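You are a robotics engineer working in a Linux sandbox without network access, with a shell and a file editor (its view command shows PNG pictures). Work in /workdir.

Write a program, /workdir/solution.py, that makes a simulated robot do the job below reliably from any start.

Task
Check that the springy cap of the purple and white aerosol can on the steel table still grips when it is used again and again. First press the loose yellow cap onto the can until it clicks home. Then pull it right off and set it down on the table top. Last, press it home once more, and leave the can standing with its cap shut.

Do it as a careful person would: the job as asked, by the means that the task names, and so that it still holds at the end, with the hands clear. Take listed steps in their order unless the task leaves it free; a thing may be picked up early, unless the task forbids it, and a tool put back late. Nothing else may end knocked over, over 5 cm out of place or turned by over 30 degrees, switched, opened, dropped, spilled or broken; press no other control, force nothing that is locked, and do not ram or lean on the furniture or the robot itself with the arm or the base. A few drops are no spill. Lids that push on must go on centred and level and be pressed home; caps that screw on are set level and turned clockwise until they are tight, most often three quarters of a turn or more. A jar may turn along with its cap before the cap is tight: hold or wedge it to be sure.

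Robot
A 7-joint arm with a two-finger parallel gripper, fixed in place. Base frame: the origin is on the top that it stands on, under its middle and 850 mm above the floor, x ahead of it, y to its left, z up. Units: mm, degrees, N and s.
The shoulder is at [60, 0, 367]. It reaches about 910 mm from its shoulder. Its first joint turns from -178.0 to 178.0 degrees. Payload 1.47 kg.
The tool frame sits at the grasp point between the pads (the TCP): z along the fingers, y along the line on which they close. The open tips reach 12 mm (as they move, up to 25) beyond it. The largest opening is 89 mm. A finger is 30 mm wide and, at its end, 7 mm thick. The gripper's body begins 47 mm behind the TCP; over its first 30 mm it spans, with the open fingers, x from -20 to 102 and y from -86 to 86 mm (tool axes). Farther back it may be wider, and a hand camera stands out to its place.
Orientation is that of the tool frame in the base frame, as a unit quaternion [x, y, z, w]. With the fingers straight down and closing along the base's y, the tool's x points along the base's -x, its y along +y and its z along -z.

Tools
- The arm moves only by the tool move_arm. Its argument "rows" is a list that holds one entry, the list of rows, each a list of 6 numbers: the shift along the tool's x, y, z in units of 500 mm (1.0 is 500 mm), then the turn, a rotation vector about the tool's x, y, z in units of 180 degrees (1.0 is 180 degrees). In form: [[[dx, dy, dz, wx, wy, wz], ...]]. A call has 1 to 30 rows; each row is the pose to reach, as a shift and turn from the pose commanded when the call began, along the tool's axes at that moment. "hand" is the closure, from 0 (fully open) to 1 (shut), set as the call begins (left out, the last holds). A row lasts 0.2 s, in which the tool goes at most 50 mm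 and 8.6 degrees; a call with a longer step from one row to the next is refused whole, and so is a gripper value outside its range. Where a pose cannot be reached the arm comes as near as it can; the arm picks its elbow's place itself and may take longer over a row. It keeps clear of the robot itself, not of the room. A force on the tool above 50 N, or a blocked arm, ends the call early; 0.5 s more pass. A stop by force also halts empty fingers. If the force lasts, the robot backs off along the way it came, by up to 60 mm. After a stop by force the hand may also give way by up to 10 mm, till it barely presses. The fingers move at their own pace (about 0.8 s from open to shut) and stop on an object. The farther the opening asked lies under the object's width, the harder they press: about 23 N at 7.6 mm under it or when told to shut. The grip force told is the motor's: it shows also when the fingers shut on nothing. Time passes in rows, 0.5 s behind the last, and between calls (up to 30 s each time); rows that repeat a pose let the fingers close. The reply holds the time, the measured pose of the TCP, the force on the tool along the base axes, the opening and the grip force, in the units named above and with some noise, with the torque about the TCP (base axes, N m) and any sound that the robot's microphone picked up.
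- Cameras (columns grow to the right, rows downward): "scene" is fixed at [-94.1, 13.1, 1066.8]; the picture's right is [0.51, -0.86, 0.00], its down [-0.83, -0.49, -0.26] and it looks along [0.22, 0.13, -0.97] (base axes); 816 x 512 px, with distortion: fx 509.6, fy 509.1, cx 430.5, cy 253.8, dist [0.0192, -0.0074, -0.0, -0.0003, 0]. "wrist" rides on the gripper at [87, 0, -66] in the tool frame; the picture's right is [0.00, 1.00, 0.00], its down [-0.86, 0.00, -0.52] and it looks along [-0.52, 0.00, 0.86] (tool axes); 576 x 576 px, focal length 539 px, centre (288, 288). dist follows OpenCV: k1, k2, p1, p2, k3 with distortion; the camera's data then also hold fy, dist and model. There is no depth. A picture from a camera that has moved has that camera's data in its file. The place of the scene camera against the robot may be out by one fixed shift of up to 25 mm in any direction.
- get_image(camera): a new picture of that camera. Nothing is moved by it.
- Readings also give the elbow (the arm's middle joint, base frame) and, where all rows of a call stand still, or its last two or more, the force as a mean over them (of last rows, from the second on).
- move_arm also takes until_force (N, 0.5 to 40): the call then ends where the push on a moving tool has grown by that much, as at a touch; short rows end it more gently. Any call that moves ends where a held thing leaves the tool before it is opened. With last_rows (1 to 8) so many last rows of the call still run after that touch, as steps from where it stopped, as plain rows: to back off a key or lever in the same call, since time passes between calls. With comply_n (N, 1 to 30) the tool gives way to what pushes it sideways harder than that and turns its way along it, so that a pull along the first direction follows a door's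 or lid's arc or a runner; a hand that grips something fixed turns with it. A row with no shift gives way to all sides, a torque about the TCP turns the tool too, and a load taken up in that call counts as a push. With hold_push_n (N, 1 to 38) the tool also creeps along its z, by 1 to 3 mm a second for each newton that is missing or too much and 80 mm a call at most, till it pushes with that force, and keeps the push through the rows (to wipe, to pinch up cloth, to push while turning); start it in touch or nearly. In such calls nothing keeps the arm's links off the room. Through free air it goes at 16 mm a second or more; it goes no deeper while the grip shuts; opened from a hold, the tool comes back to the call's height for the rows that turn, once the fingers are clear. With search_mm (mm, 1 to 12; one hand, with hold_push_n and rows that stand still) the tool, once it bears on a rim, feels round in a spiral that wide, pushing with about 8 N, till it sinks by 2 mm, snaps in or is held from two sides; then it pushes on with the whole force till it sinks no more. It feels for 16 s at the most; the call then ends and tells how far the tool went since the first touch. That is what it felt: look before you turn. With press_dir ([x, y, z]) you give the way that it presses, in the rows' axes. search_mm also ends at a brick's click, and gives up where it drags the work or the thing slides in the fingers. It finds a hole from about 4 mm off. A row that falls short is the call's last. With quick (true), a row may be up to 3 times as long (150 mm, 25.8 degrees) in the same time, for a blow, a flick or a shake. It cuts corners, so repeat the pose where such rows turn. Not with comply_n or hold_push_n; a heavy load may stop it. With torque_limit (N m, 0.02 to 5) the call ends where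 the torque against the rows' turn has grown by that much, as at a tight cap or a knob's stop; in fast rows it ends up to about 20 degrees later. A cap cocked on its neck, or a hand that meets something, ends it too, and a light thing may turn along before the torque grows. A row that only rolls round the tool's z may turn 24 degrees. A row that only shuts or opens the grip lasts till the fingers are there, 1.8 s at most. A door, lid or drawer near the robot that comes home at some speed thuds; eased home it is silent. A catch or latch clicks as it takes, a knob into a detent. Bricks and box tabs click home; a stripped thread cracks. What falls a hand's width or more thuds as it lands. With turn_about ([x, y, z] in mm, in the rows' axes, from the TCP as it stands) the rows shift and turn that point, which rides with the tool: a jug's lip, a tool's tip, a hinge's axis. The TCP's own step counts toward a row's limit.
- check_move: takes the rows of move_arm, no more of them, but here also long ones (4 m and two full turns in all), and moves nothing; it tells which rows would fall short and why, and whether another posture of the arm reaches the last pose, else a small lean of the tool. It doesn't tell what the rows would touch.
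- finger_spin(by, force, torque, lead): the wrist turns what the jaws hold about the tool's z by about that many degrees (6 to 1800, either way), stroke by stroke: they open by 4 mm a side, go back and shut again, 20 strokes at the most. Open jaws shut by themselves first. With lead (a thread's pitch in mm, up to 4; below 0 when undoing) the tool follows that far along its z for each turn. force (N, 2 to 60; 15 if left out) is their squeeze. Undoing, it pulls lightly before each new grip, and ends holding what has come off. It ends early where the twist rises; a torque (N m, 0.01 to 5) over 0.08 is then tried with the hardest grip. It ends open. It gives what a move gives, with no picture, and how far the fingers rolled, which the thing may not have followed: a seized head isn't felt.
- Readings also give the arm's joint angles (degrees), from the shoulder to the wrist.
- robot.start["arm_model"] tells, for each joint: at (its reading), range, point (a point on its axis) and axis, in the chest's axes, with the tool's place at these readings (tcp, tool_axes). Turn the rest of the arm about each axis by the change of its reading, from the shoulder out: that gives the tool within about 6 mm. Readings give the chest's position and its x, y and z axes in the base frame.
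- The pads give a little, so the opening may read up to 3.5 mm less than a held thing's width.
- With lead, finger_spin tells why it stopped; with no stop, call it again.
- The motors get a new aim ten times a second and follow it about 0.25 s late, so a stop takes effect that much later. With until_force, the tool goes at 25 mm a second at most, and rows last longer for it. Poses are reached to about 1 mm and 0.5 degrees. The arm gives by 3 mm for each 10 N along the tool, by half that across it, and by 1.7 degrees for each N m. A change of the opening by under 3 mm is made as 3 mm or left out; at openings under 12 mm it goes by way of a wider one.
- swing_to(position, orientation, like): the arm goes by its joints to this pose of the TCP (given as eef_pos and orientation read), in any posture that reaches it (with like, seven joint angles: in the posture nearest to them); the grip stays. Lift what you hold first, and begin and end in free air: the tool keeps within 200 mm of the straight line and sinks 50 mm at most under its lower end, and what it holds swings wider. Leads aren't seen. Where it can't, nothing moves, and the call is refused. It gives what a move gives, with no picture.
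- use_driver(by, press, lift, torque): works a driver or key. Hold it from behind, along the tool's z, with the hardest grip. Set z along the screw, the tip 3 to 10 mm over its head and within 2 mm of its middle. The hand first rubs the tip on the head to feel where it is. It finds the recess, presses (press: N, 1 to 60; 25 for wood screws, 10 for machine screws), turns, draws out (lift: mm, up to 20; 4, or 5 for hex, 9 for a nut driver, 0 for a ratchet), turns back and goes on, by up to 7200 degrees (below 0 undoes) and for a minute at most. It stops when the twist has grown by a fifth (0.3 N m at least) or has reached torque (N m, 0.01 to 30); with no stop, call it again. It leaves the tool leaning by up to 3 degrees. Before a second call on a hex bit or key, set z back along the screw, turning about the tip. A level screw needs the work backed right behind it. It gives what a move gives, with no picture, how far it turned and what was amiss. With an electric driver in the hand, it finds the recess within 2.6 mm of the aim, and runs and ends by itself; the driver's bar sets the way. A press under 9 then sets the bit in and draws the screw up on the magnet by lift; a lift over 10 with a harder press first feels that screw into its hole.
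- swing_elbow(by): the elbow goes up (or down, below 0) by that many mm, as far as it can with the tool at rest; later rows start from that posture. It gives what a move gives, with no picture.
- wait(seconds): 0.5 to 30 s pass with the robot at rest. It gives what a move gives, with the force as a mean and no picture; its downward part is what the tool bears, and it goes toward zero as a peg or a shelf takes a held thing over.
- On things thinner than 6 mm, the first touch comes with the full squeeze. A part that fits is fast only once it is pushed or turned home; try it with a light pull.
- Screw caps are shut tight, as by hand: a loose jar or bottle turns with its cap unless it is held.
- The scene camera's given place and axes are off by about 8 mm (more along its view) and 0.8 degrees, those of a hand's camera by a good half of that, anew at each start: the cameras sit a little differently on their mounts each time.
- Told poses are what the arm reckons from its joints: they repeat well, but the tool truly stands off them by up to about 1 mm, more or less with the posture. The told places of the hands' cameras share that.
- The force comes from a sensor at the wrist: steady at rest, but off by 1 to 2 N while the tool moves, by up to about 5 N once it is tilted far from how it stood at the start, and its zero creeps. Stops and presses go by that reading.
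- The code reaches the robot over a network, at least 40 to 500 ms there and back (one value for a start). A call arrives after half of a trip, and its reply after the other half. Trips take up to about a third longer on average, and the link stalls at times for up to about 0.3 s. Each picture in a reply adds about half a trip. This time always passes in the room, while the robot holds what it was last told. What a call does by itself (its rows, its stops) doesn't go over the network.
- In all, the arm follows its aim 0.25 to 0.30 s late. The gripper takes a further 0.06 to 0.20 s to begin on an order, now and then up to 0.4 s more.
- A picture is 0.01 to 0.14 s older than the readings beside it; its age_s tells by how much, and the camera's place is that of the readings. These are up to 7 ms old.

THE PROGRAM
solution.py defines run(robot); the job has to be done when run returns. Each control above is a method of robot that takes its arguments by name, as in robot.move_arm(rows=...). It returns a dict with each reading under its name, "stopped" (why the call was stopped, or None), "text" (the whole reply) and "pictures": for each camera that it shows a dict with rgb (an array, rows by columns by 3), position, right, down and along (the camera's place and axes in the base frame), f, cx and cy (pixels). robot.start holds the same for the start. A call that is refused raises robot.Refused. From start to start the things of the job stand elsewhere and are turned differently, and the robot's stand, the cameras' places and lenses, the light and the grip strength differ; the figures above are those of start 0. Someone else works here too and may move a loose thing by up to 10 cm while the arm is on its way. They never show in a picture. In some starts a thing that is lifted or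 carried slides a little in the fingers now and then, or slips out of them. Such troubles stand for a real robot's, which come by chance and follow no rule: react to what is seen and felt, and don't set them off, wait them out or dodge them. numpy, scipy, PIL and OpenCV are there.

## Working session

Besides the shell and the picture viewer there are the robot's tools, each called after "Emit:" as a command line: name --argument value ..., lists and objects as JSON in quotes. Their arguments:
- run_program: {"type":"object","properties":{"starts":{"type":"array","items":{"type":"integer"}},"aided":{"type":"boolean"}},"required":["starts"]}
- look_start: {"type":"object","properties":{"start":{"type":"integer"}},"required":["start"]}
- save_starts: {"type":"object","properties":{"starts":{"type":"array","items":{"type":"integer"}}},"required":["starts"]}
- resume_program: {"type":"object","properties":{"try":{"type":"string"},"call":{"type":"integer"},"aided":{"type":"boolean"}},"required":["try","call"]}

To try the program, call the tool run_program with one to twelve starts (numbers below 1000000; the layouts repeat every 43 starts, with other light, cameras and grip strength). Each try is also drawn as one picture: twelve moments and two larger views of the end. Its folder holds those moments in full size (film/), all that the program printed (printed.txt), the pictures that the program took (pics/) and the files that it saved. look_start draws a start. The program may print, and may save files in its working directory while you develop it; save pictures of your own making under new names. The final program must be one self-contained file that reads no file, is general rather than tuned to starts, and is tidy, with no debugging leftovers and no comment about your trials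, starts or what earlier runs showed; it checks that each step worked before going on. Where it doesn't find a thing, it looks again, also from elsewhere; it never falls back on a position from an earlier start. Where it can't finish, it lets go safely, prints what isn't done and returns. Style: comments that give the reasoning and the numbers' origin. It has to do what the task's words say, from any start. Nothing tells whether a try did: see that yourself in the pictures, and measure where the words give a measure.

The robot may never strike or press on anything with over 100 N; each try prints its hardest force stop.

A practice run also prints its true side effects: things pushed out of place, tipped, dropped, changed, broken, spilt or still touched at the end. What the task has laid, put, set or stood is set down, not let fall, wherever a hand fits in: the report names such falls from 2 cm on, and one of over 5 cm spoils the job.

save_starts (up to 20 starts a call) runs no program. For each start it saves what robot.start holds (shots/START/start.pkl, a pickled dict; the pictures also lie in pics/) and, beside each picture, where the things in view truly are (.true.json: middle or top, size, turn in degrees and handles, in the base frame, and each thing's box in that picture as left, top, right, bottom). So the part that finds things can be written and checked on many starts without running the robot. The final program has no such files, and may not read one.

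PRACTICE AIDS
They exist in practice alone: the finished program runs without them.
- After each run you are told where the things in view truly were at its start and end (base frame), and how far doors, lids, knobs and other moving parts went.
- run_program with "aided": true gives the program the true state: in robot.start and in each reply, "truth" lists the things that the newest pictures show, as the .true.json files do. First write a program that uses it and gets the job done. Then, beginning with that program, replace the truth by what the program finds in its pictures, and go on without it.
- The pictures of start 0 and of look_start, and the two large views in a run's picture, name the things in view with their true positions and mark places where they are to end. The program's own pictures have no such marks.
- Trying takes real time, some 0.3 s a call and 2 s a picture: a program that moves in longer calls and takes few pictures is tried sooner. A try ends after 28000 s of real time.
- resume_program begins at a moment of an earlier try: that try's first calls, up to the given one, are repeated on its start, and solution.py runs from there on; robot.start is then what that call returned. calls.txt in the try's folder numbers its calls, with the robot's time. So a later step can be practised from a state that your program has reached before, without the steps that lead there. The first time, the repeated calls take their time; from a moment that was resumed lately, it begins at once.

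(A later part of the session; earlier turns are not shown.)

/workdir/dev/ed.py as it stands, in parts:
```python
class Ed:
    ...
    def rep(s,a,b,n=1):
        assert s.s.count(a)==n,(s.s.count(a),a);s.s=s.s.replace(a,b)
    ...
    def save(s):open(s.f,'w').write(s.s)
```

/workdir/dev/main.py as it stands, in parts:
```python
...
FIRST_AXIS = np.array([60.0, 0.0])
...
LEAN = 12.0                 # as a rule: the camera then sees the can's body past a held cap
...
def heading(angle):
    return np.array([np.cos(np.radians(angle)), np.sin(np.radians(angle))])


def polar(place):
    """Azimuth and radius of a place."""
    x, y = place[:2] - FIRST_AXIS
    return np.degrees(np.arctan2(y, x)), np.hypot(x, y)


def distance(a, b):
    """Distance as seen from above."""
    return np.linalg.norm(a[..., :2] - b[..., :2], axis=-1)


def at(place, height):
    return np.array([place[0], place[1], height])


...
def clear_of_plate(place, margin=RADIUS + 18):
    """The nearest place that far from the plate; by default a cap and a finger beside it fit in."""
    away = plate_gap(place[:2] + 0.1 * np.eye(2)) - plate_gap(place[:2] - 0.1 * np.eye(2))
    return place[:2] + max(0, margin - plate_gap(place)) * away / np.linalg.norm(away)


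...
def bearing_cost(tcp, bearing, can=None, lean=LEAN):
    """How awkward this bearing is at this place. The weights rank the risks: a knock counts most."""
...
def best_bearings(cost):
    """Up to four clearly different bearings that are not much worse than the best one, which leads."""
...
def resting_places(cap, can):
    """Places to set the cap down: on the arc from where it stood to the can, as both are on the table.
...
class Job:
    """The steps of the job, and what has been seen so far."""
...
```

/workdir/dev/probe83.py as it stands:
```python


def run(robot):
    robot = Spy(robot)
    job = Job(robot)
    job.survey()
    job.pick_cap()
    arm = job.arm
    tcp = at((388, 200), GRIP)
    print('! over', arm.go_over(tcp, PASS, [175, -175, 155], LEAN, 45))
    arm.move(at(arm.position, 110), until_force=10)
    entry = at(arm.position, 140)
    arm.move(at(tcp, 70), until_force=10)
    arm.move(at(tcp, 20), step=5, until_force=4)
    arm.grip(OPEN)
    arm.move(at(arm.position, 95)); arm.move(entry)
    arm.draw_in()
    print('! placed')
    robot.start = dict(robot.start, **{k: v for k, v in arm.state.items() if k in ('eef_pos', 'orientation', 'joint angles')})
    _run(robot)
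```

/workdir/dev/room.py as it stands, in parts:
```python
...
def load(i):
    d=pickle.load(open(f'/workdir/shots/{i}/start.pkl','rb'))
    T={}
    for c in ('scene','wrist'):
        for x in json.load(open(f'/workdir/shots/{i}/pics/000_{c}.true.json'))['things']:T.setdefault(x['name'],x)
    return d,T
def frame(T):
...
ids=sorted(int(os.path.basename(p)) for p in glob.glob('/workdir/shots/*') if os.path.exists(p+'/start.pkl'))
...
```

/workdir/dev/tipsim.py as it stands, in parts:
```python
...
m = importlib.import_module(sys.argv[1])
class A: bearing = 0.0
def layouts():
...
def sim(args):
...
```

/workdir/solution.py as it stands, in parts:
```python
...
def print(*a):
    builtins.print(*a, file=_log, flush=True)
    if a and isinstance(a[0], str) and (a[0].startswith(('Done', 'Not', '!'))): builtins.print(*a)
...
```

```bash
cd /workdir; cat dev/tipsim.py; echo ------; cat dev/dbg.py; echo -----; cat dev/probe98.py; echo ----; cat dev/ed.py; cat dev/mk.sh; cat dev/brief.py
```

```text
"""Offline model of the tipping rounds: how many until the cap stands, from each attitude at its resting place."""
import sys, glob, json, os, importlib, numpy as np
from collections import Counter
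from multiprocessing import Pool
m = importlib.import_module(sys.argv[1])
class A: bearing = 0.0
def layouts():
    out = {}
    for d in sorted(glob.glob('../runs/0[78]*_start*')):
        f = d + '/piclog.json'
        n = int(d.split('start')[1]) % 43
        if not os.path.exists(f) or n in out or d[8:11] not in ('078', '079', '082', '083', '077', '075'): continue
        L = json.load(open(f))
        cap = [e['truth']['lid']['centre'] for e in L if 'lid' in e['truth']]
        can = [e['truth']['aerosol can']['centre'] for e in L if 'aerosol can' in e['truth']]
        pl = [e['truth']['aerosol can']['centre'] for e in L if 'aerosol can' in e['truth'] and 'put_cap' in e['where']]
        if cap and can and pl and cap[0][2] < 40: out[n] = (cap[0], can[0], pl[0])
    return out
def sim(args):
    n, cap0, can0, can = args
    j = m.Job.__new__(m.Job); j.arm = A(); j.can = np.array(can[:2]); j.rests = m.resting_places(np.array(cap0), np.array(can0))
    up = j.cap_approach(m.Fit(m.at(cap0, 0), m.UP, None), m.at(m.clear_of_plate(np.array(cap0), 26), 33), [])[0]
    res = []
    for th in (None, 0, 60, 120, 180, 240, 300):
        place = j.rests[0]; state = 'U' if th is None else m.polar(place)[0] + th; hist = ''
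        for r in range(8):
            axis = -m.UP if state == 'U' else m.at(m.heading(state), 0)
            fit = m.Fit(m.at(place, 31) - 30 * axis, axis, None)
            j.arm.bearing = 0
            lean, bs = j.cap_approach(fit, m.at(m.clear_of_plate(fit.middle, 26), 33), [])
            if not bs: hist += '!'; break
            yaw = m.polar(place)[0] + bs[0]; j.arm.bearing = bs[0]
            fr = j.free_rests(m.TIPPED)
            if not fr: hist += '#'; break
            rest, tb = fr[0]; ty = m.polar(rest)[0] + tb[0]
            q = None if state == 'U' else round(m.wrap(state - yaw) / 90)
            c = 'u' if q is None else 'ceo'[abs(q)]
            hist += c.upper() if lean == m.STEEP else c
            if q == 0: break
            place = rest if q in (1, -1) else rest - 25 * m.heading(ty)
            state = ty if q is None else 'U' if abs(q) == 2 else ty + 90 * q
        res.append(hist)
    return n, up, round(m.polar(np.array(cap0))[1]), res
if __name__ == '__main__':
    L = layouts()
    jobs = [(n, c, k, can) for n, (c, k, p) in sorted(L.items()) for can in (k, p)]
    with Pool(8) as P: R = P.map(sim, jobs)
    if len(sys.argv) > 2:
        for r in R: print(r)
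    H = [h for r in R for h in r[3]]
    print(len(L), 'layouts; rounds', sorted(Counter(len(h) for h in H).items()), 'mean %.2f' % np.mean([len(h) for h in H]), 'stuck', sum('!' in h or '#' in h for h in H))
    print('steep for upright', sorted({(r[0], r[2]) for r in R if r[1] == m.STEEP}))
------


# ---- development logging (not part of the final program)
import sys, json, builtins
_log = open('log.txt', 'w')
def print(*a):
    builtins.print(*a, file=_log, flush=True)
    if a and isinstance(a[0], str) and (a[0].startswith(('Done', 'Not', '!'))): builtins.print(*a)
np.set_printoptions(precision=1, suppress=True, linewidth=200)
MODEL = {'at': [61.01, -27.9, -29.81, 118.78, -13.46, 86.06, -144.97], 'range': [[-175.0, 175.0], [-116.0, 118.0], [-175.0, 175.0], [-3.0, 181.0], [-175.0, 175.0], [-95.0, 178.0], [-175.0, 175.0]], 'point': [[60.0, 0.0, 0.0], [60.0, 0.0, 0.0], [-6.5, -119.9, 259.0], [35.9, -97.4, 280.3], [330.1, 87.4, 331.6], [330.1, 87.4, 331.6], [392.2, 131.1, 234.5]], 'axis': [[0.0, 0.0, 1.0], [-0.8747, 0.4847, 0.0], [-0.2268, -0.4093, 0.8838], [-0.546, 0.8049, 0.2326], [0.8161, 0.5737, -0.0697], [-0.5751, 0.8181, 0.0004], [-0.001, -0.0002, -1.0]], 'slides': [False, False, False, False, False, False, False], 'tcp': [392.0, 131.1, 84.7], 'tool_axes': [[-1.0, -0.0014, 0.001], [-0.0014, 1.0, -0.0002], [-0.001, -0.0002, -1.0]]}
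LIMIT = 700
class Spy:
    def __init__(s, r):
        s.r = r; s.start = r.start; s.Refused = r.Refused; s.n = 0; s.start.setdefault('arm_model', MODEL); s.truth = {}; s.log = []; s.last = r.start
    def where(s):
        f = sys._getframe(2); names = []
        while f and f.f_code.co_name != 'run':
            if f.f_code.co_name not in ('follow', 'move', 'shift', 'g', '<genexpr>', 'swing', 'swing_round', 'look', 'command', 'seen_from', 'look_for'): names.append(f.f_code.co_name)
            f = f.f_back
        return '/'.join(names[::-1]).replace('go_over/go_over', 'go_over').replace('go_over_can/', '')
    def __getattr__(s, name):
        def g(**k):
            s.n += 1
            if s.n > LIMIT: raise RuntimeError('too many calls')
            try: o = getattr(s.r, name)(**k)
            except s.r.Refused as e:
                print(s.n, s.where(), 'REFUSED', name, str(e)[:100], np.round(k.get('like', 0))); raise
            if name == 'get_image':
                s.truth = {t['name']: t for t in o.get('truth', []) or [] if t['name'] in ('lid', 'aerosol can')}
                s.log.append(dict(n=s.n, cam=k['camera'], where=s.where(), truth=s.truth, p=list(s.last['eef_pos']), q=list(s.last['orientation']), w=s.last['grip_width']))
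                json.dump(s.log, open('piclog.json', 'w'), default=lambda a: np.asarray(a).tolist())
                print(s.n, s.where(), 'PIC', k['camera'], [(n[:3], t['centre'], t['tilt']) for n, t in s.truth.items()])
            elif name == 'check_move':
                if 'short' in o['text']: print(s.n, s.where(), 'CHECK', o['text'][:130])
            elif 'eef_pos' in o:
                s.last = o
                extra = [l[:110] for l in o['text'].split('\n') if l.startswith('heard') or 'reach' in l]
                print(s.n, 't%.0f' % o['time'], s.where() + ('' if name == 'move_arm' else '/' + name), np.array(o['eef_pos']), 'F', np.array(o.get('mean force', o['force'])), 'w', o['grip_width'], 'g', o['grasp_force'],
                      np.round(o['joint angles']).astype(int) if 'go_over' in s.where() or name == 'swing_to' else '', (o['stopped'] or '')[:64], extra or '')
            return o
        return g
def _show(tag, f):
    print('    ', tag, *([f.foot, np.degrees(f.axis[:2]), 'sup', f.support] if isinstance(f, Fit) else [f]))
def _wrap(cls, name, tag):
    old = getattr(cls, name)
    def g(*a, **k):
        f = old(*a, **k); _show(tag, f); return f
    setattr(cls, name, g)
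_wrap(Picture, 'standing_can', 'can'); _wrap(Picture, 'cap_on', 'seated'); _wrap(Picture, 'by_its_ends', 'cap'); _wrap(Job, 'held_cap', 'held')
_run = run
def run(robot):
    _run(Spy(robot))
-----

_init = Job.__init__
def _preset(self, robot):
    _init(self, robot)
    self.rests = resting_places(np.array([230.0, 100.0]), np.array([366.0, -81.0]))
Job.__init__ = _preset
----
class Ed:
    def __init__(s,f='/workdir/dev/main.py'):s.f=f;s.s=open(f).read()
    def rep(s,a,b,n=1):
        assert s.s.count(a)==n,(s.s.count(a),a);s.s=s.s.replace(a,b)
    def cut(s,a,b,new):
        assert s.s.count(a)==1,(s.s.count(a),a)
        i=s.s.index(a);j=s.s.index(b,i);s.s=s.s[:i]+new+s.s[j:]
    def save(s):open(s.f,'w').write(s.s)
cat /workdir/dev/main.py /workdir/dev/dbg.py > /workdir/solution.py
import sys,glob,re
# short account of each run
for run in sorted(sum((glob.glob('/workdir/runs/%s*'%a) for a in sys.argv[1:]),[])):
    L=open(run+('/log.txt' if glob.glob(run+'/log.txt') else '/printed.txt')).read().split('\n');out=[];strokes=0;t='?';last=None
    for i,l in enumerate(L):
        m=re.match(r'(\d+) t(\d+) (\S*) \[(.*?)\]',l)
        if m:
            n,t,w,p=m.groups();p=[round(float(x)) for x in p.split()];tail=w.split('/')[-1]
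            if tail=='press_cap' and p[2]<260:
                d=[x for x in L[max(0,i-2):i] if 'diff' in x];out.append('%s:PRESS%s'%(n,'+' if 'snap' in l else '-FAIL z%d%s'%(p[2],d[-1].split('diff')[1] if d else '')))
            elif 'heard' in l:out.append('%s:%s@%s'%(n,l.split('heard')[1][2:-2],tail)+('%d'%((strokes)//2) if 'pull_along_plate' in w else str(p)))
            if tail=='pull_along_plate':strokes+=1
            if 'reach' in l:out.append('%s:SHORT@%s'%(n,w))
            if tail=='swing_to' and p[2]>600:out.append('^')
            if 'left the tool' in l:out.append('%s:LOST@%s'%(n,w))
            elif 'stopped' in l and not any(w.endswith(x) for x in('press_cap','stand_can','lower_cap')):out.append('%s:STOP@%s'%(n,w))
            if 'pick_cap/set_down_cap/grip' in w:out.append('%s:TIP'%n)
            elif 'press_cap/set_down_cap/grip' in w:out.append('%s:REGRIP'%n)
        elif 'PIC scene' in l:out.append('%s:F'%l.split()[0])
        elif ' CHECK ' in l or 'REFUSED' in l:out.append('%s:%s'%(l.split()[0],l.split()[2][:3]))
        elif l and not l[0].isdigit() and not l.startswith('    '):out.append("Done" if l.startswith("Done") else l[:160])
    print(run.split('/')[-1],'t',t,'pics',sum('PIC' in l for l in L),' '.join(out).replace("pull_along_plate","rub")[:1100])
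```

```bash
cd /workdir; cp dev/main_v8.py solution.py; cp dev/main.py dev/main_v9b.py; cd dev; cat > t25.py <<'E'
import sys; sys.argv=['x','main']
from tipsim import *
L=layouts()
for n,which in ((10,1),(37,1),(26,2),(42,1)):
    c,k,p=L[n]; can=L[n][which]
    j = m.Job.__new__(m.Job); j.arm = A(); j.can = np.array(can[:2]); j.rests = m.resting_places(np.array(c), np.array(k))
    print('layout',n,'cap',np.round(c),np.round(m.polar(np.array(c))),'can',np.round(can),np.round(m.polar(np.array(can))))
    places = j.rests + [m.clear_of_plate(pl,105) for pl in j.rests]
    for pl in places:
        cost=lambda b:sum(m.bearing_cost(m.at(pl,m.GRIP),b,j.can,e) for e in (m.TIPPED,m.LEAN))
        bs=m.best_bearings(cost)
        print('  ',np.round(pl),np.round(m.polar(pl)),'d',round(m.distance(pl,j.can)),bs,[round(cost(b)) for b in bs])
    print(sim((n,c,k,can)))
E
python3 t25.py
```

```text
layout 10 cap [ 100. -280.   30.] [-82. 283.] can [  94. -189.  115.] [-80. 192.]
   [ 100. -280.] [-82. 283.] d 91 [] []
   [ 102. -280.] [-81. 283.] d 91 [] []
   [ 104. -279.] [-81. 283.] d 91 [] []
   [ 106. -279.] [-81. 283.] d 91 [] []
   [ 108. -279.] [-80. 283.] d 91 [] []
   [ 110. -278.] [-80. 283.] d 91 [] []
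   [ 100. -280.] [-82. 283.] d 91 [] []
   [ 102. -280.] [-81. 283.] d 91 [] []
   [ 104. -279.] [-81. 283.] d 91 [] []
   [ 106. -279.] [-81. 283.] d 91 [] []
   [ 108. -279.] [-80. 283.] d 91 [] []
   [ 110. -278.] [-80. 283.] d 91 [] []
(10, 12.0, 283, ['#', '#', '#', '#', '#', '#', '#'])
layout 37 cap [280.  50.  30.] [ 13. 226.] can [234. -48. 115.] [-15. 180.]
   [280.  50.] [ 13. 226.] d 108 [] []
   [284.  28.] [  7. 226.] d 91 [] []
   [286.   6.] [  2. 226.] d 75 [] []
   [285. -16.] [ -4. 226.] d 60 [] []
   [282. -38.] [-10. 226.] d 49 [] []
   [277. -60.] [-15. 226.] d 45 [] []
   [280.  50.] [ 13. 226.] d 108 [] []
   [284.  28.] [  7. 226.] d 91 [] []
   [286.   6.] [  2. 226.] d 75 [] []
   [285. -16.] [ -4. 226.] d 60 [] []
   [282. -38.] [-10. 226.] d 49 [] []
   [277. -60.] [-15. 226.] d 45 [] []
(37, 12.0, 226, ['#', '#', '#', '#', '#', '#', '#'])
layout 26 cap [163. 233.  30.] [ 66. 255.] can [169. 199. 115.] [ 61. 227.]
   [177. 244.] [ 64. 271.] d 46 [] []
   [187. 221.] [ 60. 255.] d 28 [-70] [838]
   [210. 206.] [ 54. 255.] d 42 [] []
   [232. 188.] [ 48. 255.] d 64 [] []
   [251. 169.] [ 41. 255.] d 87 [] []
   [268. 147.] [ 35. 255.] d 112 [] []
   [219. 278.] [ 60. 320.] d 93 [] []
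   [241. 230.] [ 52. 292.] d 78 [] []
   [242. 206.] [ 48. 275.] d 73 [] []
   [242. 188.] [ 46. 262.] d 74 [] []
   [251. 169.] [ 41. 255.] d 87 [] []
   [268. 147.] [ 35. 255.] d 112 [] []
(26, 12.0, 255, ['#', '#', '#', '#', '#', '#', '#'])
layout 42 cap [233. -92.  30.] [-28. 196.] can [ 143. -194.  115.] [-67. 211.]
   [233. -92.] [-28. 196.] d 136 [120, -60] [526, 573]
   [ 219. -115.] [-36. 196.] d 110 [] []
   [ 202. -135.] [-44. 196.] d 83 [] []
   [ 183. -153.] [-51. 196.] d 57 [] []
   [ 163. -173.] [-59. 201.] d 30 [45, -35] [970, 1011]
   [ 137. -180.] [-67. 196.] d 15 [-35, 25] [1313, 1362]
   [242. -92.] [-27. 204.] d 142 [115, -65] [351, 383]
   [ 242. -115.] [-32. 215.] d 127 [115, -55] [389, 485]
   [ 242. -139.] [-37. 228.] d 113 [20] [700]
   [ 230. -178.] [-46. 246.] d 88 [] []
   [ 191. -219.] [-59. 255.] d 54 [] []
   [ 137. -234.] [-72. 246.] d 40 [] []
(42, 12.0, 196, ['ueoueoue', 'c', 'C', 'eoueoueo', 'oueoueou', 'Oueoueou', 'ec'])
```

```bash
cd /workdir; ls shots | tr '\n' ' '; ls shots/10 shots/10/pics; python3 - <<'E'
from PIL import Image
import glob
ims=[]
for n in (10,37,26,42):
    f=sorted(glob.glob(f'shots/{n}/pics/*scene.png'))[0]
    ims.append(Image.open(f).convert('RGB'))
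W,H=ims[0].size
M=Image.new('RGB',(2*W,2*H))
for i,im in enumerate(ims): M.paste(im.resize((W,H)),((i%2)*W,(i//2)*H))
M.save('dev/m.jpg',quality=88)
E
```

```text
0 1 10 11 12 13 14 15 16 17 18 19 2 20 21 22 23 24 25 26 27 28 29 3 30 31 32 33 34 35 36 37 38 4 40 41 42 43 44 45 5 6 7 8 9 shots/10:
pics
start.pkl

shots/10/pics:
000_scene.json
000_scene.png
000_scene.true.json
000_wrist.json
000_wrist.png
000_wrist.true.json
```

View /workdir/dev/m.jpg

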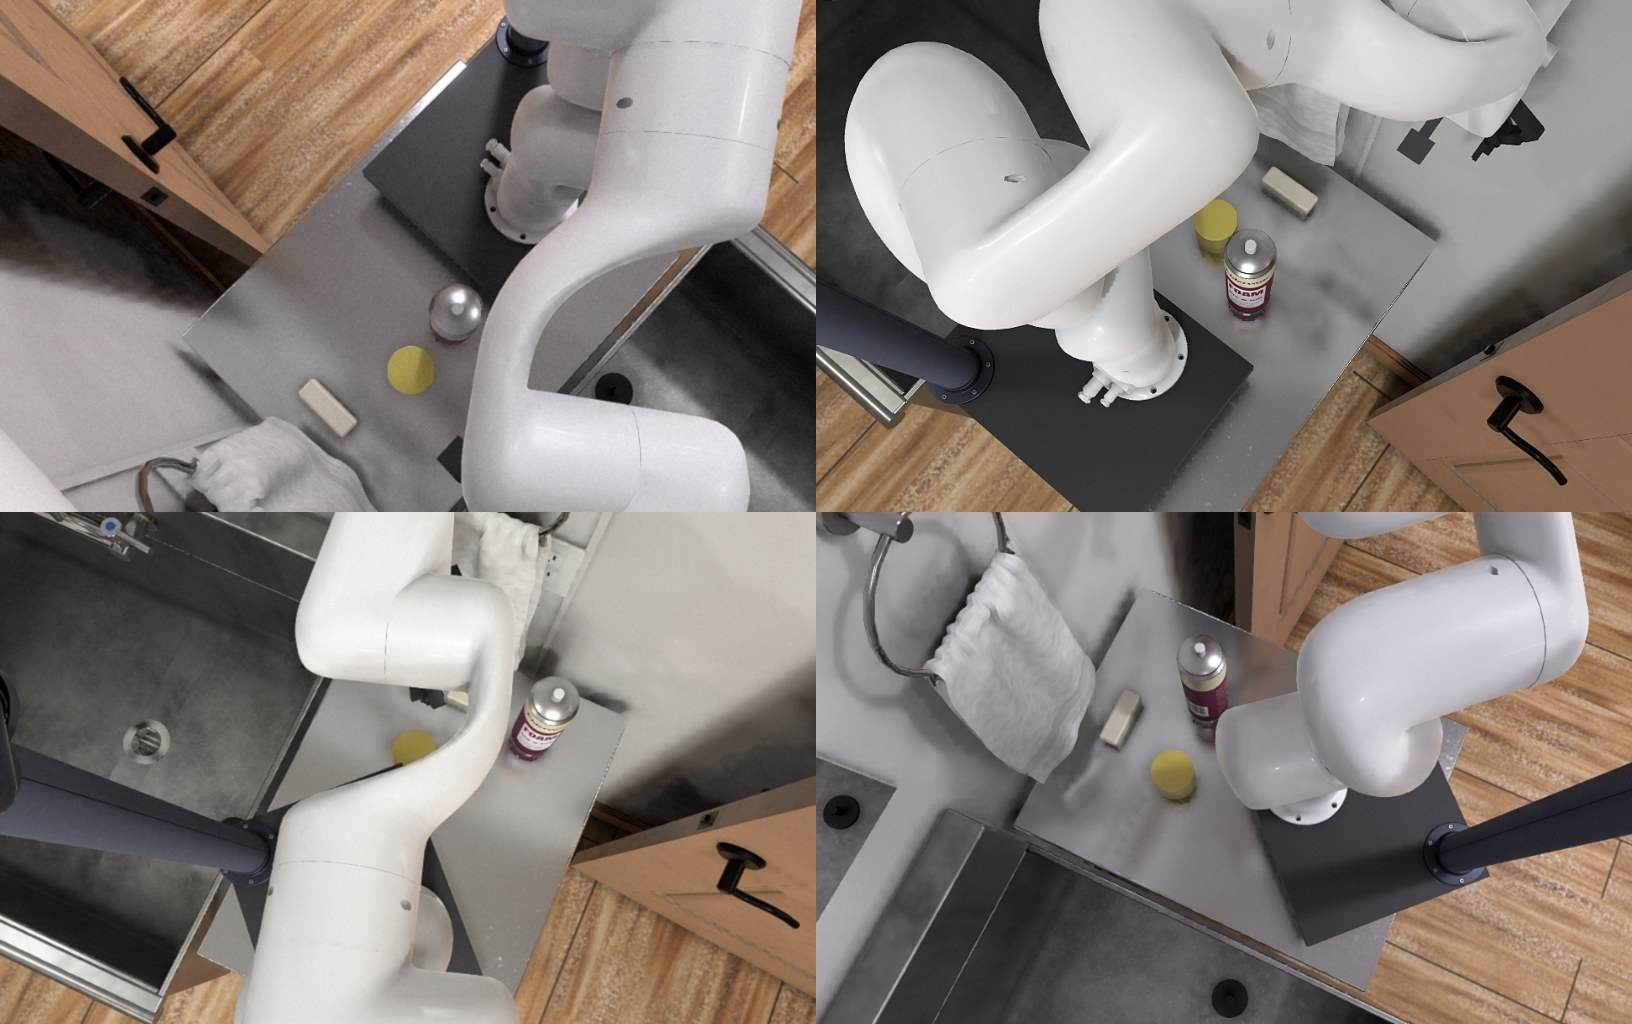

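```bash
cd /workdir; cat shots/10/pics/000_scene.true.json | head -c 1800; echo; cat dev/room.py | head -60
```

```text
{"time_s": 0.0, "things": [{"name": "aerosol can", "centre": [94.0, -189.0, 115.0], "size": [66.0, 66.0, 230.0], "yaw": 151.0, "tilt": 0, "foot_top_z": [0.0, 230.0], "box": [429, 284, 484, 344]}, {"name": "white hand towel", "centre": [108.0, -448.0, 272.0], "corners": [[202.0, -457.0, 157.0], [202.0, -447.0, 260.0], [14.0, -448.0, 144.0], [10.0, -458.0, 107.0]], "top_z": 453.0, "own_corners": [[198.0, -447.0, 73.0], [13.0, -456.0, 75.0], [10.0, -458.0, 107.0], [198.0, -457.0, 107.0]], "lies_open": 0.05, "box": [181, 416, 379, 523]}, {"name": "lid", "centre": [100.0, -280.0, 30.0], "size": [66.0, 66.0, 60.0], "yaw": -180.0, "tilt": 0, "foot_top_z": [0.0, 60.0], "box": [387, 346, 435, 395]}, {"name": "cold lever of the sink tap", "centre": [606.0, -383.0, 138.0], "handles": [[577.0, -379.0, 142.0]], "moves": "turns", "axis": [0.0, 0.0, -1.0], "pivot": [622.0, -385.0, 130.0], "now": 0.0, "shut_open": [0.0, 80.0]}]}
import pickle,json,glob,os,numpy as np,cv2
def load(i):
    d=pickle.load(open(f'/workdir/shots/{i}/start.pkl','rb'))
    T={}
    for c in ('scene','wrist'):
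        for x in json.load(open(f'/workdir/shots/{i}/pics/000_{c}.true.json'))['things']:T.setdefault(x['name'],x)
    return d,T
def frame(T):
    # room frame: origin cap, y toward wall
    if 'lid' in T:
        a=np.radians(T['lid']['yaw']);o=np.array(T['lid']['centre'][:2])
    elif 'steel side table' in T:
        t=T['steel side table'];a=np.radians(t['yaw']);R=np.array([[np.cos(a),-np.sin(a)],[np.sin(a),np.cos(a)]]);o=np.array(t['top'][:2])+R@[-53,110]
    else:
        t=T['white hand towel'];c=np.array(t['own_corners']);v=c[1,:2]-c[0,:2];a=np.radians(round(np.degrees(np.arctan2(v[1],v[0]))/45)*45)
        R=np.array([[np.cos(a),-np.sin(a)],[np.sin(a),np.cos(a)]]);o=np.array(t['centre'][:2])-R@[-7.5,168]
    R=np.array([[np.cos(a),-np.sin(a)],[np.sin(a),np.cos(a)]])
    return o,R,np.degrees(a)
def proj(p,P):
    q=np.asarray(P,float)-p['position'];x=q@p['right'];y=q@p['down'];z=q@p['along'];x=x/z;y=y/z
    if 'dist' in p:
        k1,k2,p1,p2,k3=p['dist'];r=x*x+y*y;s=1+k1*r+k2*r*r+k3*r**3
        x,y=x*s+2*p1*x*y+p2*(r+2*x*x),y*s+p1*(r+2*y*y)+2*p2*x*y
    return np.stack([p['f']*x+p['cx'],p.get('fy',p['f'])*y+p['cy']],-1)
ids=sorted(int(os.path.basename(p)) for p in glob.glob('/workdir/shots/*') if os.path.exists(p+'/start.pkl'))
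if __name__=='__main__':
    for i in ids:
        d,T=load(i);o,R,a=frame(T);f=lambda p:np.round(R.T@(np.array(p[:2])-o)).astype(int)
        can=np.array(T['aerosol can']['centre'][:2])
        lv=T.get('lever of the door to the golf den')
        print(i,'yaw',a,'cap',np.round(o),'r %.0f'%np.hypot(*(o-[60,0])),'can',can,'r %.0f'%np.hypot(*(can-[60,0])),'| room: can',f(can),'d %.0f'%np.hypot(*f(can)),'J1',f([60,0]),'eef',f(d['eef_pos']),d['eef_pos'][2],'lev',lv and f(lv['pivot']),'q',np.round(d['joint angles']).astype(int))
```

```bash
cd /workdir/dev; python3 - <<'E'
from ed import Ed
e=Ed()
e.rep('''        A hand that leans otherwise than usual may need a place 105 mm from the plate, for its body.
        """
        places = self.rests + [clear_of_plate(place, 105) for place in self.rests if lean != LEAN]
''','''        A hand that leans otherwise than usual needs more room for its body: it may also go 20 degrees
        (a hand's width) to either side of the cap's own place, and up to 105 mm from the plate.
        """
        places = list(self.rests)
        if lean != LEAN:
            azimuth, radius = polar(places[0])
            places += [clear_of_plate(FIRST_AXIS + radius * heading(azimuth + turn)) for turn in (-20, 20)]
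            places += [clear_of_plate(place, 105) for place in places]
''')
e.save()
E
sed -i 's/            rest, tb = fr\[0\]; ty/            rest, tb = fr[0]; ext = min(m.distance(rest, p) for p in j.rests + [m.clear_of_plate(p, 105) for p in j.rests]) > 5; X.append(ext); ty/; s/^    res = \[\]/    res = []; X = []/; s/round(m.polar(np.array(cap0))\[1\]), res$/round(m.polar(np.array(cap0))[1]), res, round(np.mean(X), 2) if X else None/' tipsim.py; time python3 tipsim.py main v | tail -90
```

```text
(0, 12.0, 269, ['uc', 'c', 'ec', 'eouc', 'ouc', 'eouc', 'ec'], np.float64(0.0))
(0, 12.0, 269, ['uc', 'c', 'ec', 'eouc', 'ouc', 'eouc', 'ec'], np.float64(0.0))
(1, 12.0, 245, ['uc', 'c', 'c', 'c', 'ouc', 'c', 'c'], np.float64(0.0))
(1, 12.0, 245, ['uc', 'c', 'c', 'c', 'ouc', 'c', 'c'], np.float64(0.0))
(2, 12.0, 306, ['uc', 'c', 'c', 'ec', 'ouc', 'ouc', 'c'], np.float64(0.0))
(2, 12.0, 306, ['uc', 'c', 'c', 'ec', 'ouc', 'ouc', 'c'], np.float64(0.0))
(3, 12.0, 277, ['uc', 'c', 'c', 'ec', 'ouc', 'ec', 'ec'], np.float64(0.0))
(3, 12.0, 277, ['uc', 'c', 'c', 'ec', 'ouc', 'ec', 'ec'], np.float64(0.0))
(4, 12.0, 245, ['uc', 'c', 'c', 'c', 'ouc', 'c', 'c'], np.float64(0.0))
(4, 12.0, 245, ['uc', 'c', 'c', 'c', 'ouc', 'ouc', 'c'], np.float64(0.0))
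(5, 12.0, 242, ['uc', 'c', 'c', 'c', 'ouc', 'c', 'c'], np.float64(0.0))
(5, 12.0, 242, ['uc', 'c', 'c', 'c', 'ouc', 'c', 'c'], np.float64(0.0))
(6, 12.0, 269, ['uc', 'c', 'ec', 'eouc', 'ouc', 'eouc', 'ec'], np.float64(0.0))
(6, 12.0, 269, ['uc', 'c', 'ec', 'eouc', 'ouc', 'eouc', 'ec'], np.float64(0.0))
(7, 12.0, 306, ['uc', 'c', 'c', 'ec', 'ouc', 'ouc', 'c'], np.float64(0.0))
(7, 12.0, 306, ['uc', 'c', 'c', 'ec', 'ouc', 'ouc', 'c'], np.float64(0.0))
(8, 12.0, 283, ['uc', 'c', 'c', 'eouc', 'ouc', 'ouc', 'c'], np.float64(0.0))
(8, 12.0, 283, ['uc', 'c', 'c', 'c', 'ouc', 'ouc', 'c'], np.float64(0.0))
(9, 12.0, 277, ['uc', 'c', 'c', 'ec', 'ouc', 'ec', 'ec'], np.float64(0.0))
(9, 12.0, 277, ['uc', 'c', 'c', 'ec', 'ouc', 'ec', 'ec'], np.float64(0.0))
(10, 12.0, 283, ['uc', 'c', 'ec', 'ec', 'ouc', 'eouc', 'c'], np.float64(1.0))
(10, 12.0, 283, ['uc', 'c', 'c', 'ouc', 'ouc', 'eouc', 'c'], np.float64(0.0))
(11, 12.0, 277, ['uc', 'c', 'c', 'ec', 'ouc', 'ouc', 'eouc'], np.float64(1.0))
(11, 12.0, 277, ['uc', 'c', 'c', 'ec', 'ouc', 'ec', 'ec'], np.float64(0.0))
(12, 12.0, 197, ['uc', 'c', 'ec', 'Ouc', 'ouc', 'eouc', 'C'], np.float64(1.0))
(12, 12.0, 197, ['uc', 'c', 'ec', 'Ouc', 'ouc', 'eouc', 'C'], np.float64(1.0))
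(13, 12.0, 220, ['uC', 'c', 'c', 'ouC', 'ouC', 'ouC', 'c'], np.float64(0.0))
(13, 12.0, 220, ['uC', 'c', 'c', 'ouC', 'ouC', 'ouC', 'c'], np.float64(0.0))
(14, 12.0, 220, ['uC', 'c', 'c', 'ouC', 'ouC', 'ouC', 'c'], np.float64(0.0))
(14, 12.0, 220, ['uC', 'c', 'c', 'ouC', 'ouC', 'ouC', 'c'], np.float64(0.0))
(15, 12.0, 247, ['uc', 'c', 'c', 'eouc', 'ouc', 'ouc', 'ec'], np.float64(0.38))
(15, 12.0, 247, ['uc', 'c', 'c', 'ouc', 'ouc', 'ouc', 'c'], np.float64(0.0))
(16, 12.0, 226, ['uc', 'c', 'c', 'ouc', 'ouc', 'ouc', 'c'], np.float64(0.0))
(16, 12.0, 226, ['uc', 'c', 'c', 'ouc', 'ouc', 'ouc', 'c'], np.float64(0.0))
(17, 12.0, 277, ['uc', 'c', 'c', 'ec', 'ouc', 'ec', 'ec'], np.float64(0.0))
(17, 12.0, 277, ['uc', 'c', 'c', 'ec', 'ouc', 'eouc', 'eouc'], np.float64(0.0))
(18, 12.0, 220, ['uC', 'c', 'c', 'ouC', 'ouC', 'ouC', 'c'], np.float64(0.0))
(18, 12.0, 220, ['uC', 'c', 'c', 'ouC', 'ouC', 'ouC', 'c'], np.float64(0.0))
(19, 12.0, 277, ['uc', 'c', 'c', 'ec', 'ouc', 'ouc', 'eouc'], np.float64(0.0))
(19, 12.0, 277, ['uc', 'c', 'c', 'ec', 'ouc', 'eouc', 'eouc'], np.float64(0.0))
(20, 12.0, 277, ['uc', 'c', 'c', 'ec', 'ouc', 'ec', 'ec'], np.float64(0.0))
(20, 12.0, 277, ['uc', 'c', 'c', 'ec', 'ouc', 'ec', 'ec'], np.float64(0.0))
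(21, 12.0, 241, ['uc', 'c', 'c', 'ec', 'ouc', 'ouc', 'c'], np.float64(1.0))
(21, 12.0, 241, ['uc', 'c', 'c', 'eouc', 'ouc', 'ouc', 'ec'], np.float64(0.0))
(22, 12.0, 197, ['uc', 'c', 'ec', 'Ouc', 'ouc', 'eouc', 'C'], np.float64(1.0))
(22, 12.0, 197, ['uc', 'c', 'ec', 'Ouc', 'ouc', 'eouc', 'C'], np.float64(1.0))
(23, 12.0, 241, ['uc', 'c', 'c', 'ouc', 'ouc', 'ouc', 'c'], np.float64(0.0))
(23, 12.0, 241, ['uc', 'c', 'c', 'ouc', 'ouc', 'ouc', 'c'], np.float64(0.0))
(24, 12.0, 241, ['uc', 'c', 'c', 'ouc', 'ouc', 'ouc', 'c'], np.float64(0.0))
(24, 12.0, 241, ['uc', 'c', 'c', 'ouc', 'ouc', 'ouc', 'c'], np.float64(0.0))
(25, 12.0, 242, ['uc', 'c', 'c', 'c', 'ouc', 'c', 'c'], np.float64(0.0))
(25, 12.0, 242, ['uc', 'c', 'c', 'c', 'ouc', 'c', 'c'], np.float64(0.0))
(26, 12.0, 255, ['uc', 'c', 'eouc', 'ouc', 'ouc', 'ec', 'c'], np.float64(0.0))
(26, 12.0, 255, ['uc', 'ouc', 'ouc', 'eouc', 'c', 'c', 'ec'], np.float64(1.0))
(27, 12.0, 255, ['uc', 'c', 'eeeeeeee', 'ouc', 'ouc', 'eeeeeeee', 'c'], np.float64(1.0))
(27, 12.0, 255, ['uc', 'c', 'ec', 'ouc', 'ouc', 'ec', 'c'], np.float64(0.0))
(28, 12.0, 306, ['uc', 'c', 'c', 'ec', 'ouc', 'ouc', 'c'], np.float64(0.0))
(28, 12.0, 306, ['uc', 'c', 'c', 'ec', 'ouc', 'ouc', 'c'], np.float64(0.0))
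(29, 12.0, 220, ['uC', 'c', 'c', 'ouC', 'ouC', 'ouC', 'c'], np.float64(0.0))
(29, 12.0, 220, ['uC', 'c', 'c', 'ouC', 'ouC', 'ouC', 'c'], np.float64(0.0))
(30, 12.0, 197, ['uc', 'c', 'ec', 'Ouc', 'ouc', 'eouc', 'C'], np.float64(1.0))
(30, 12.0, 197, ['uc', 'c', 'ec', 'Ouc', 'ouc', 'eouc', 'C'], np.float64(1.0))
(31, 12.0, 306, ['uc', 'c', 'c', 'ec', 'ouc', 'ouc', 'c'], np.float64(0.0))
(31, 12.0, 306, ['uc', 'c', 'c', 'ec', 'ouc', 'ouc', 'c'], np.float64(0.0))
(32, 12.0, 245, ['uc', 'c', 'c', 'c', 'ouc', 'c', 'c'], np.float64(0.0))
(32, 12.0, 245, ['uc', 'c', 'c', 'c', 'ouc', 'c', 'c'], np.float64(0.0))
(33, 12.0, 277, ['uc', 'c', 'c', 'ec', 'ouc', 'ec', 'ec'], np.float64(0.0))
(33, 12.0, 277, ['uc', 'c', 'c', 'eouc', 'ouc', 'ouc', 'ec'], np.float64(0.0))
(34, 12.0, 245, ['uc', 'c', 'c', 'c', 'ouc', 'ouc', 'c'], np.float64(0.0))
(34, 12.0, 245, ['uc', 'c', 'c', 'c', 'ouc', 'ouc', 'c'], np.float64(0.0))
(35, 12.0, 261, ['uc', 'c', 'c', 'c', 'c', 'c', 'c'], np.float64(0.0))
(35, 12.0, 261, ['uc', 'c', 'c', 'c', 'c', 'c', 'c'], np.float64(0.0))
(36, 12.0, 220, ['uC', 'c', 'c', 'ouC', 'ouC', 'ouC', 'c'], np.float64(0.0))
(36, 12.0, 220, ['uC', 'c', 'c', 'ouC', 'ouC', 'ouC', 'c'], np.float64(0.0))
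(37, 12.0, 226, ['uc', 'c', 'c', 'C', 'ouc', 'ouc', 'eouc'], np.float64(1.0))
(37, 12.0, 226, ['uc', 'c', 'c', 'ouc', 'ouc', 'ouc', 'c'], np.float64(0.0))
(38, 12.0, 241, ['uc', 'c', 'c', 'ouc', 'ouc', 'ouc', 'c'], np.float64(0.0))
(38, 12.0, 241, ['uc', 'c', 'c', 'ouc', 'ouc', 'ouc', 'c'], np.float64(0.0))
(40, 12.0, 197, ['uc', 'c', 'ec', 'Ouc', 'ouc', 'eouc', 'C'], np.float64(1.0))
(40, 12.0, 197, ['UC', 'c', 'Ec', 'OuC', 'ouC', 'EouC', 'C'], np.float64(0.0))
(41, 12.0, 294, ['uc', 'c', 'c', 'c', 'c', 'c', 'c'], np.float64(0.0))
(41, 12.0, 294, ['uc', 'c', 'c', 'c', 'c', 'c', 'c'], np.float64(0.0))
(42, 12.0, 196, ['uC', 'c', 'C', 'ec', 'ouC', 'OuC', 'eouC'], np.float64(1.0))
(42, 12.0, 196, ['uC', 'c', 'C', 'eouC', 'ouC', 'OuC', 'ec'], np.float64(1.0))
42 layouts; rounds [(1, 247), (2, 151), (3, 155), (4, 33), (8, 2)] mean 1.98 stuck 0
steep for upright []
real	1m49.593s
user	3m34.556s
sys	0m0.207s
```

```bash
cd /workdir/dev; cat > t26.py <<'E'
import sys; sys.argv=['x','main']
from room import *
import main as m
for i in ids:
    d,T=load(i)
    if 'steel side table' in T: print(T['steel side table']); break
for i in ids:
    d,T=load(i)
    k=[n for n in T if 'soap' in n]
    if k:
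        o,R,a=frame(T); print(i,k,T[k[0]], np.round(R.T@(np.array(T[k[0]]['centre'][:2])-o))); break
for i in ids[:43]:
    d,T=load(i);o,R,a=frame(T);f=lambda p:np.round(R.T@(np.array(p[:2])-o)).astype(int)
    can=np.array(T['aerosol can']['centre'][:2])
    rests=m.resting_places(np.array(o),can); az,r=m.polar(rests[0])
    ext=[m.clear_of_plate(m.FIRST_AXIS+r*m.heading(az+t)) for t in (-20,20)]
    print(i,[f(p) for p in ext],[f(m.clear_of_plate(p,105)) for p in ext])
E
python3 t26.py
```

```text
{'name': 'steel side table', 'top': [153.0, -87.0, 0.0], 'size': [420.0, 540.0], 'yaw': -135.0}
0 [array([72, 61]), array([-61, -69])] [array([ 46, 108]), array([-99, -31])]
1 [array([85,  6]), array([-78, -34])] [array([84, 13]), array([-78, -34])]
2 [array([93, 51]), array([-70, -80])] [array([92, 72]), array([-84, -66])]
3 [array([90, 35]), array([-73, -63])] [array([103,  56]), array([-102,  -34])]
4 [array([85,  6]), array([-78, -34])] [array([84, 13]), array([-78, -34])]
5 [array([81, 21]), array([-69, -47])] [array([81, 21]), array([-69, -38])]
6 [array([72, 61]), array([-61, -69])] [array([ 45, 108]), array([-99, -31])]
7 [array([93, 51]), array([-70, -80])] [array([92, 72]), array([-84, -66])]
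8 [array([98, -3]), array([-93, -31])] [array([98, -3]), array([-93, -31])]
9 [array([90, 35]), array([-73, -63])] [array([103,  56]), array([-102,  -34])]
10 [array([98, -3]), array([-93, -31])] [array([98, -3]), array([-93, -31])]
11 [array([90, 35]), array([-72, -63])] [array([103,  56]), array([-102,  -34])]
12 [array([64, 24]), array([-52, -42])] [array([64, 24]), array([-52,  12])]
13 [array([ 75, -13]), array([-75, -13])] [array([ 75, -13]), array([-75, -13])]
14 [array([ 75, -13]), array([-75, -13])] [array([ 75, -13]), array([-75, -13])]
15 [array([84, 17]), array([-73, -45])] [array([84, 17]), array([-75, -44])]
16 [array([78,  4]), array([-72, -30])] [array([78,  4]), array([-72, -30])]
17 [array([90, 35]), array([-72, -63])] [array([103,  56]), array([-102,  -34])]
18 [array([ 75, -13]), array([-75, -13])] [array([ 75, -13]), array([-75, -13])]
19 [array([90, 35]), array([-72, -63])] [array([103,  56]), array([-102,  -34])]
20 [array([90, 34]), array([-73, -63])] [array([103,  55]), array([-102,  -34])]
21 [array([ 79, -29]), array([-84,   0])] [array([ 79, -29]), array([-84,   0])]
22 [array([64, 24]), array([-52, -42])] [array([64, 24]), array([-52,  12])]
23 [array([ 79, -29]), array([-84,   0])] [array([ 79, -28]), array([-84,   0])]
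24 [array([ 79, -29]), array([-84,   0])] [array([ 79, -28]), array([-84,   0])]
25 [array([81, 21]), array([-69, -47])] [array([81, 21]), array([-69, -38])]
26 [array([95, 33]), array([-80, -29])] [array([95, 33]), array([-114,    5])]
27 [array([95, 33]), array([-80, -29])] [array([95, 33]), array([-114,    5])]
28 [array([93, 51]), array([-70, -80])] [array([92, 72]), array([-84, -66])]
29 [array([ 75, -13]), array([-75, -13])] [array([ 75, -13]), array([-75, -13])]
30 [array([64, 24]), array([-52, -42])] [array([64, 24]), array([-52,  12])]
31 [array([93, 51]), array([-70, -80])] [array([92, 72]), array([-84, -66])]
32 [array([85,  5]), array([-78, -34])] [array([84, 13]), array([-78, -34])]
33 [array([90, 35]), array([-72, -63])] [array([103,  56]), array([-102,  -34])]
34 [array([85,  6]), array([-78, -34])] [array([84, 13]), array([-78, -34])]
35 [array([88, 22]), array([-75, -51])] [array([88, 22]), array([-75, -51])]
36 [array([ 75, -13]), array([-75, -13])] [array([ 75, -13]), array([-75, -13])]
37 [array([78,  4]), array([-72, -30])] [array([78,  4]), array([-72, -30])]
38 [array([ 79, -29]), array([-84,   0])] [array([ 79, -29]), array([-84,   0])]
40 [array([64, 24]), array([-52, -42])] [array([64, 24]), array([-52,  12])]
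41 [array([101,  14]), array([-90, -48])] [array([101,  14]), array([-90, -48])]
42 [array([68,  9]), array([-60, -31])] [array([44, 50]), array([-60, -31])]
43 [array([72, 61]), array([-61, -69])] [array([ 45, 108]), array([-99, -31])]
```

```bash
cd /workdir; awk 'length>120' dev/main.py; cat dev/main.py dev/dbg.py dev/probe98.py > solution.py; head -c 600 runs/097_start98/log.txt; grep -n "survey\|steps" dev/probe98.py dev/probe83.py | head
```

```text
1 survey/find PIC scene [('aer', [172.0, -122.0, 115.0], 0), ('lid', [198.0, -52.0, 33.0], 90)]
2 t344 survey/find/draw_in [241.8  96.1 320.3] F [-0.2 -0.1  1.1] w 88.8 g 0.1   
3 t345 survey/find/swing_to [179.8 178.4 319.6] F [-0.1 -0.8  0.5] w 88.8 g 0.0 [ 68 -54   1 159 -12  77 -75]  
4 survey/find/note PIC wrist [('aer', [172.0, -122.0, 115.0], 0), ('lid', [198.0, -52.0, 33.0], 90)]
     can None
     cap [194.  -81.8  34.9] [12.7 55.9] sup [0.1 1.  0.5 0.7]
5 survey/find PIC scene [('aer', [172.0, -122.0, 115.0], 0), ('lid', [198.0, -52.0, 33.0], 90)]
6 t349 survey/find/swing_to [100.8 2dev/probe83.py:6:    job.survey()
```

Emit:
resume_program --try "094_start98" --call 159

```text
start 98: the program ran to its end; ended at 562 s after 107 calls; force stops 0; side effects: tile foam can was pushed out of place; picture: runs/098_start98/film.png
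truly, at the start (base frame, mm): aerosol can middle [366.0, -81.0, 115.0], turned 130.0 degrees; white hand towel middle [398.0, 108.0, 272.0], its own corners [[397.0, 198.0, 73.0], [406.0, 13.0, 75.0], [408.0, 10.0, 107.0], [407.0, 198.0, 107.0]], 5% lying open; lever of the door to the golf den middle [296.0, -405.0, 92.0], turned to -0.0 degrees (shut 0.0, open 40.0)
truly, at the end (base frame, mm): aerosol can middle [172.0, -122.0, 115.0], turned -125.0 degrees; white hand towel middle [398.0, 108.0, 272.0], its own corners [[396.0, 199.0, 73.0], [406.0, 14.0, 75.0], [409.0, 11.0, 106.0], [407.0, 200.0, 108.0]], 5% lying open; nail brush middle [351.0, 50.0, 15.0], turned -91.0 degrees; lid middle [417.0, 157.0, 33.0], turned 1.0 degrees
truly, parts that move: lever of the door to the golf den turns from 0 (shut) to 40 (open) degrees: -0 at the start, -0 to -0 on the way, -0 at the end
Not done: press the cap home; pull the cap off; set the cap down; press the cap home again; leave the can shut in its place (the cap cannot be found).
```

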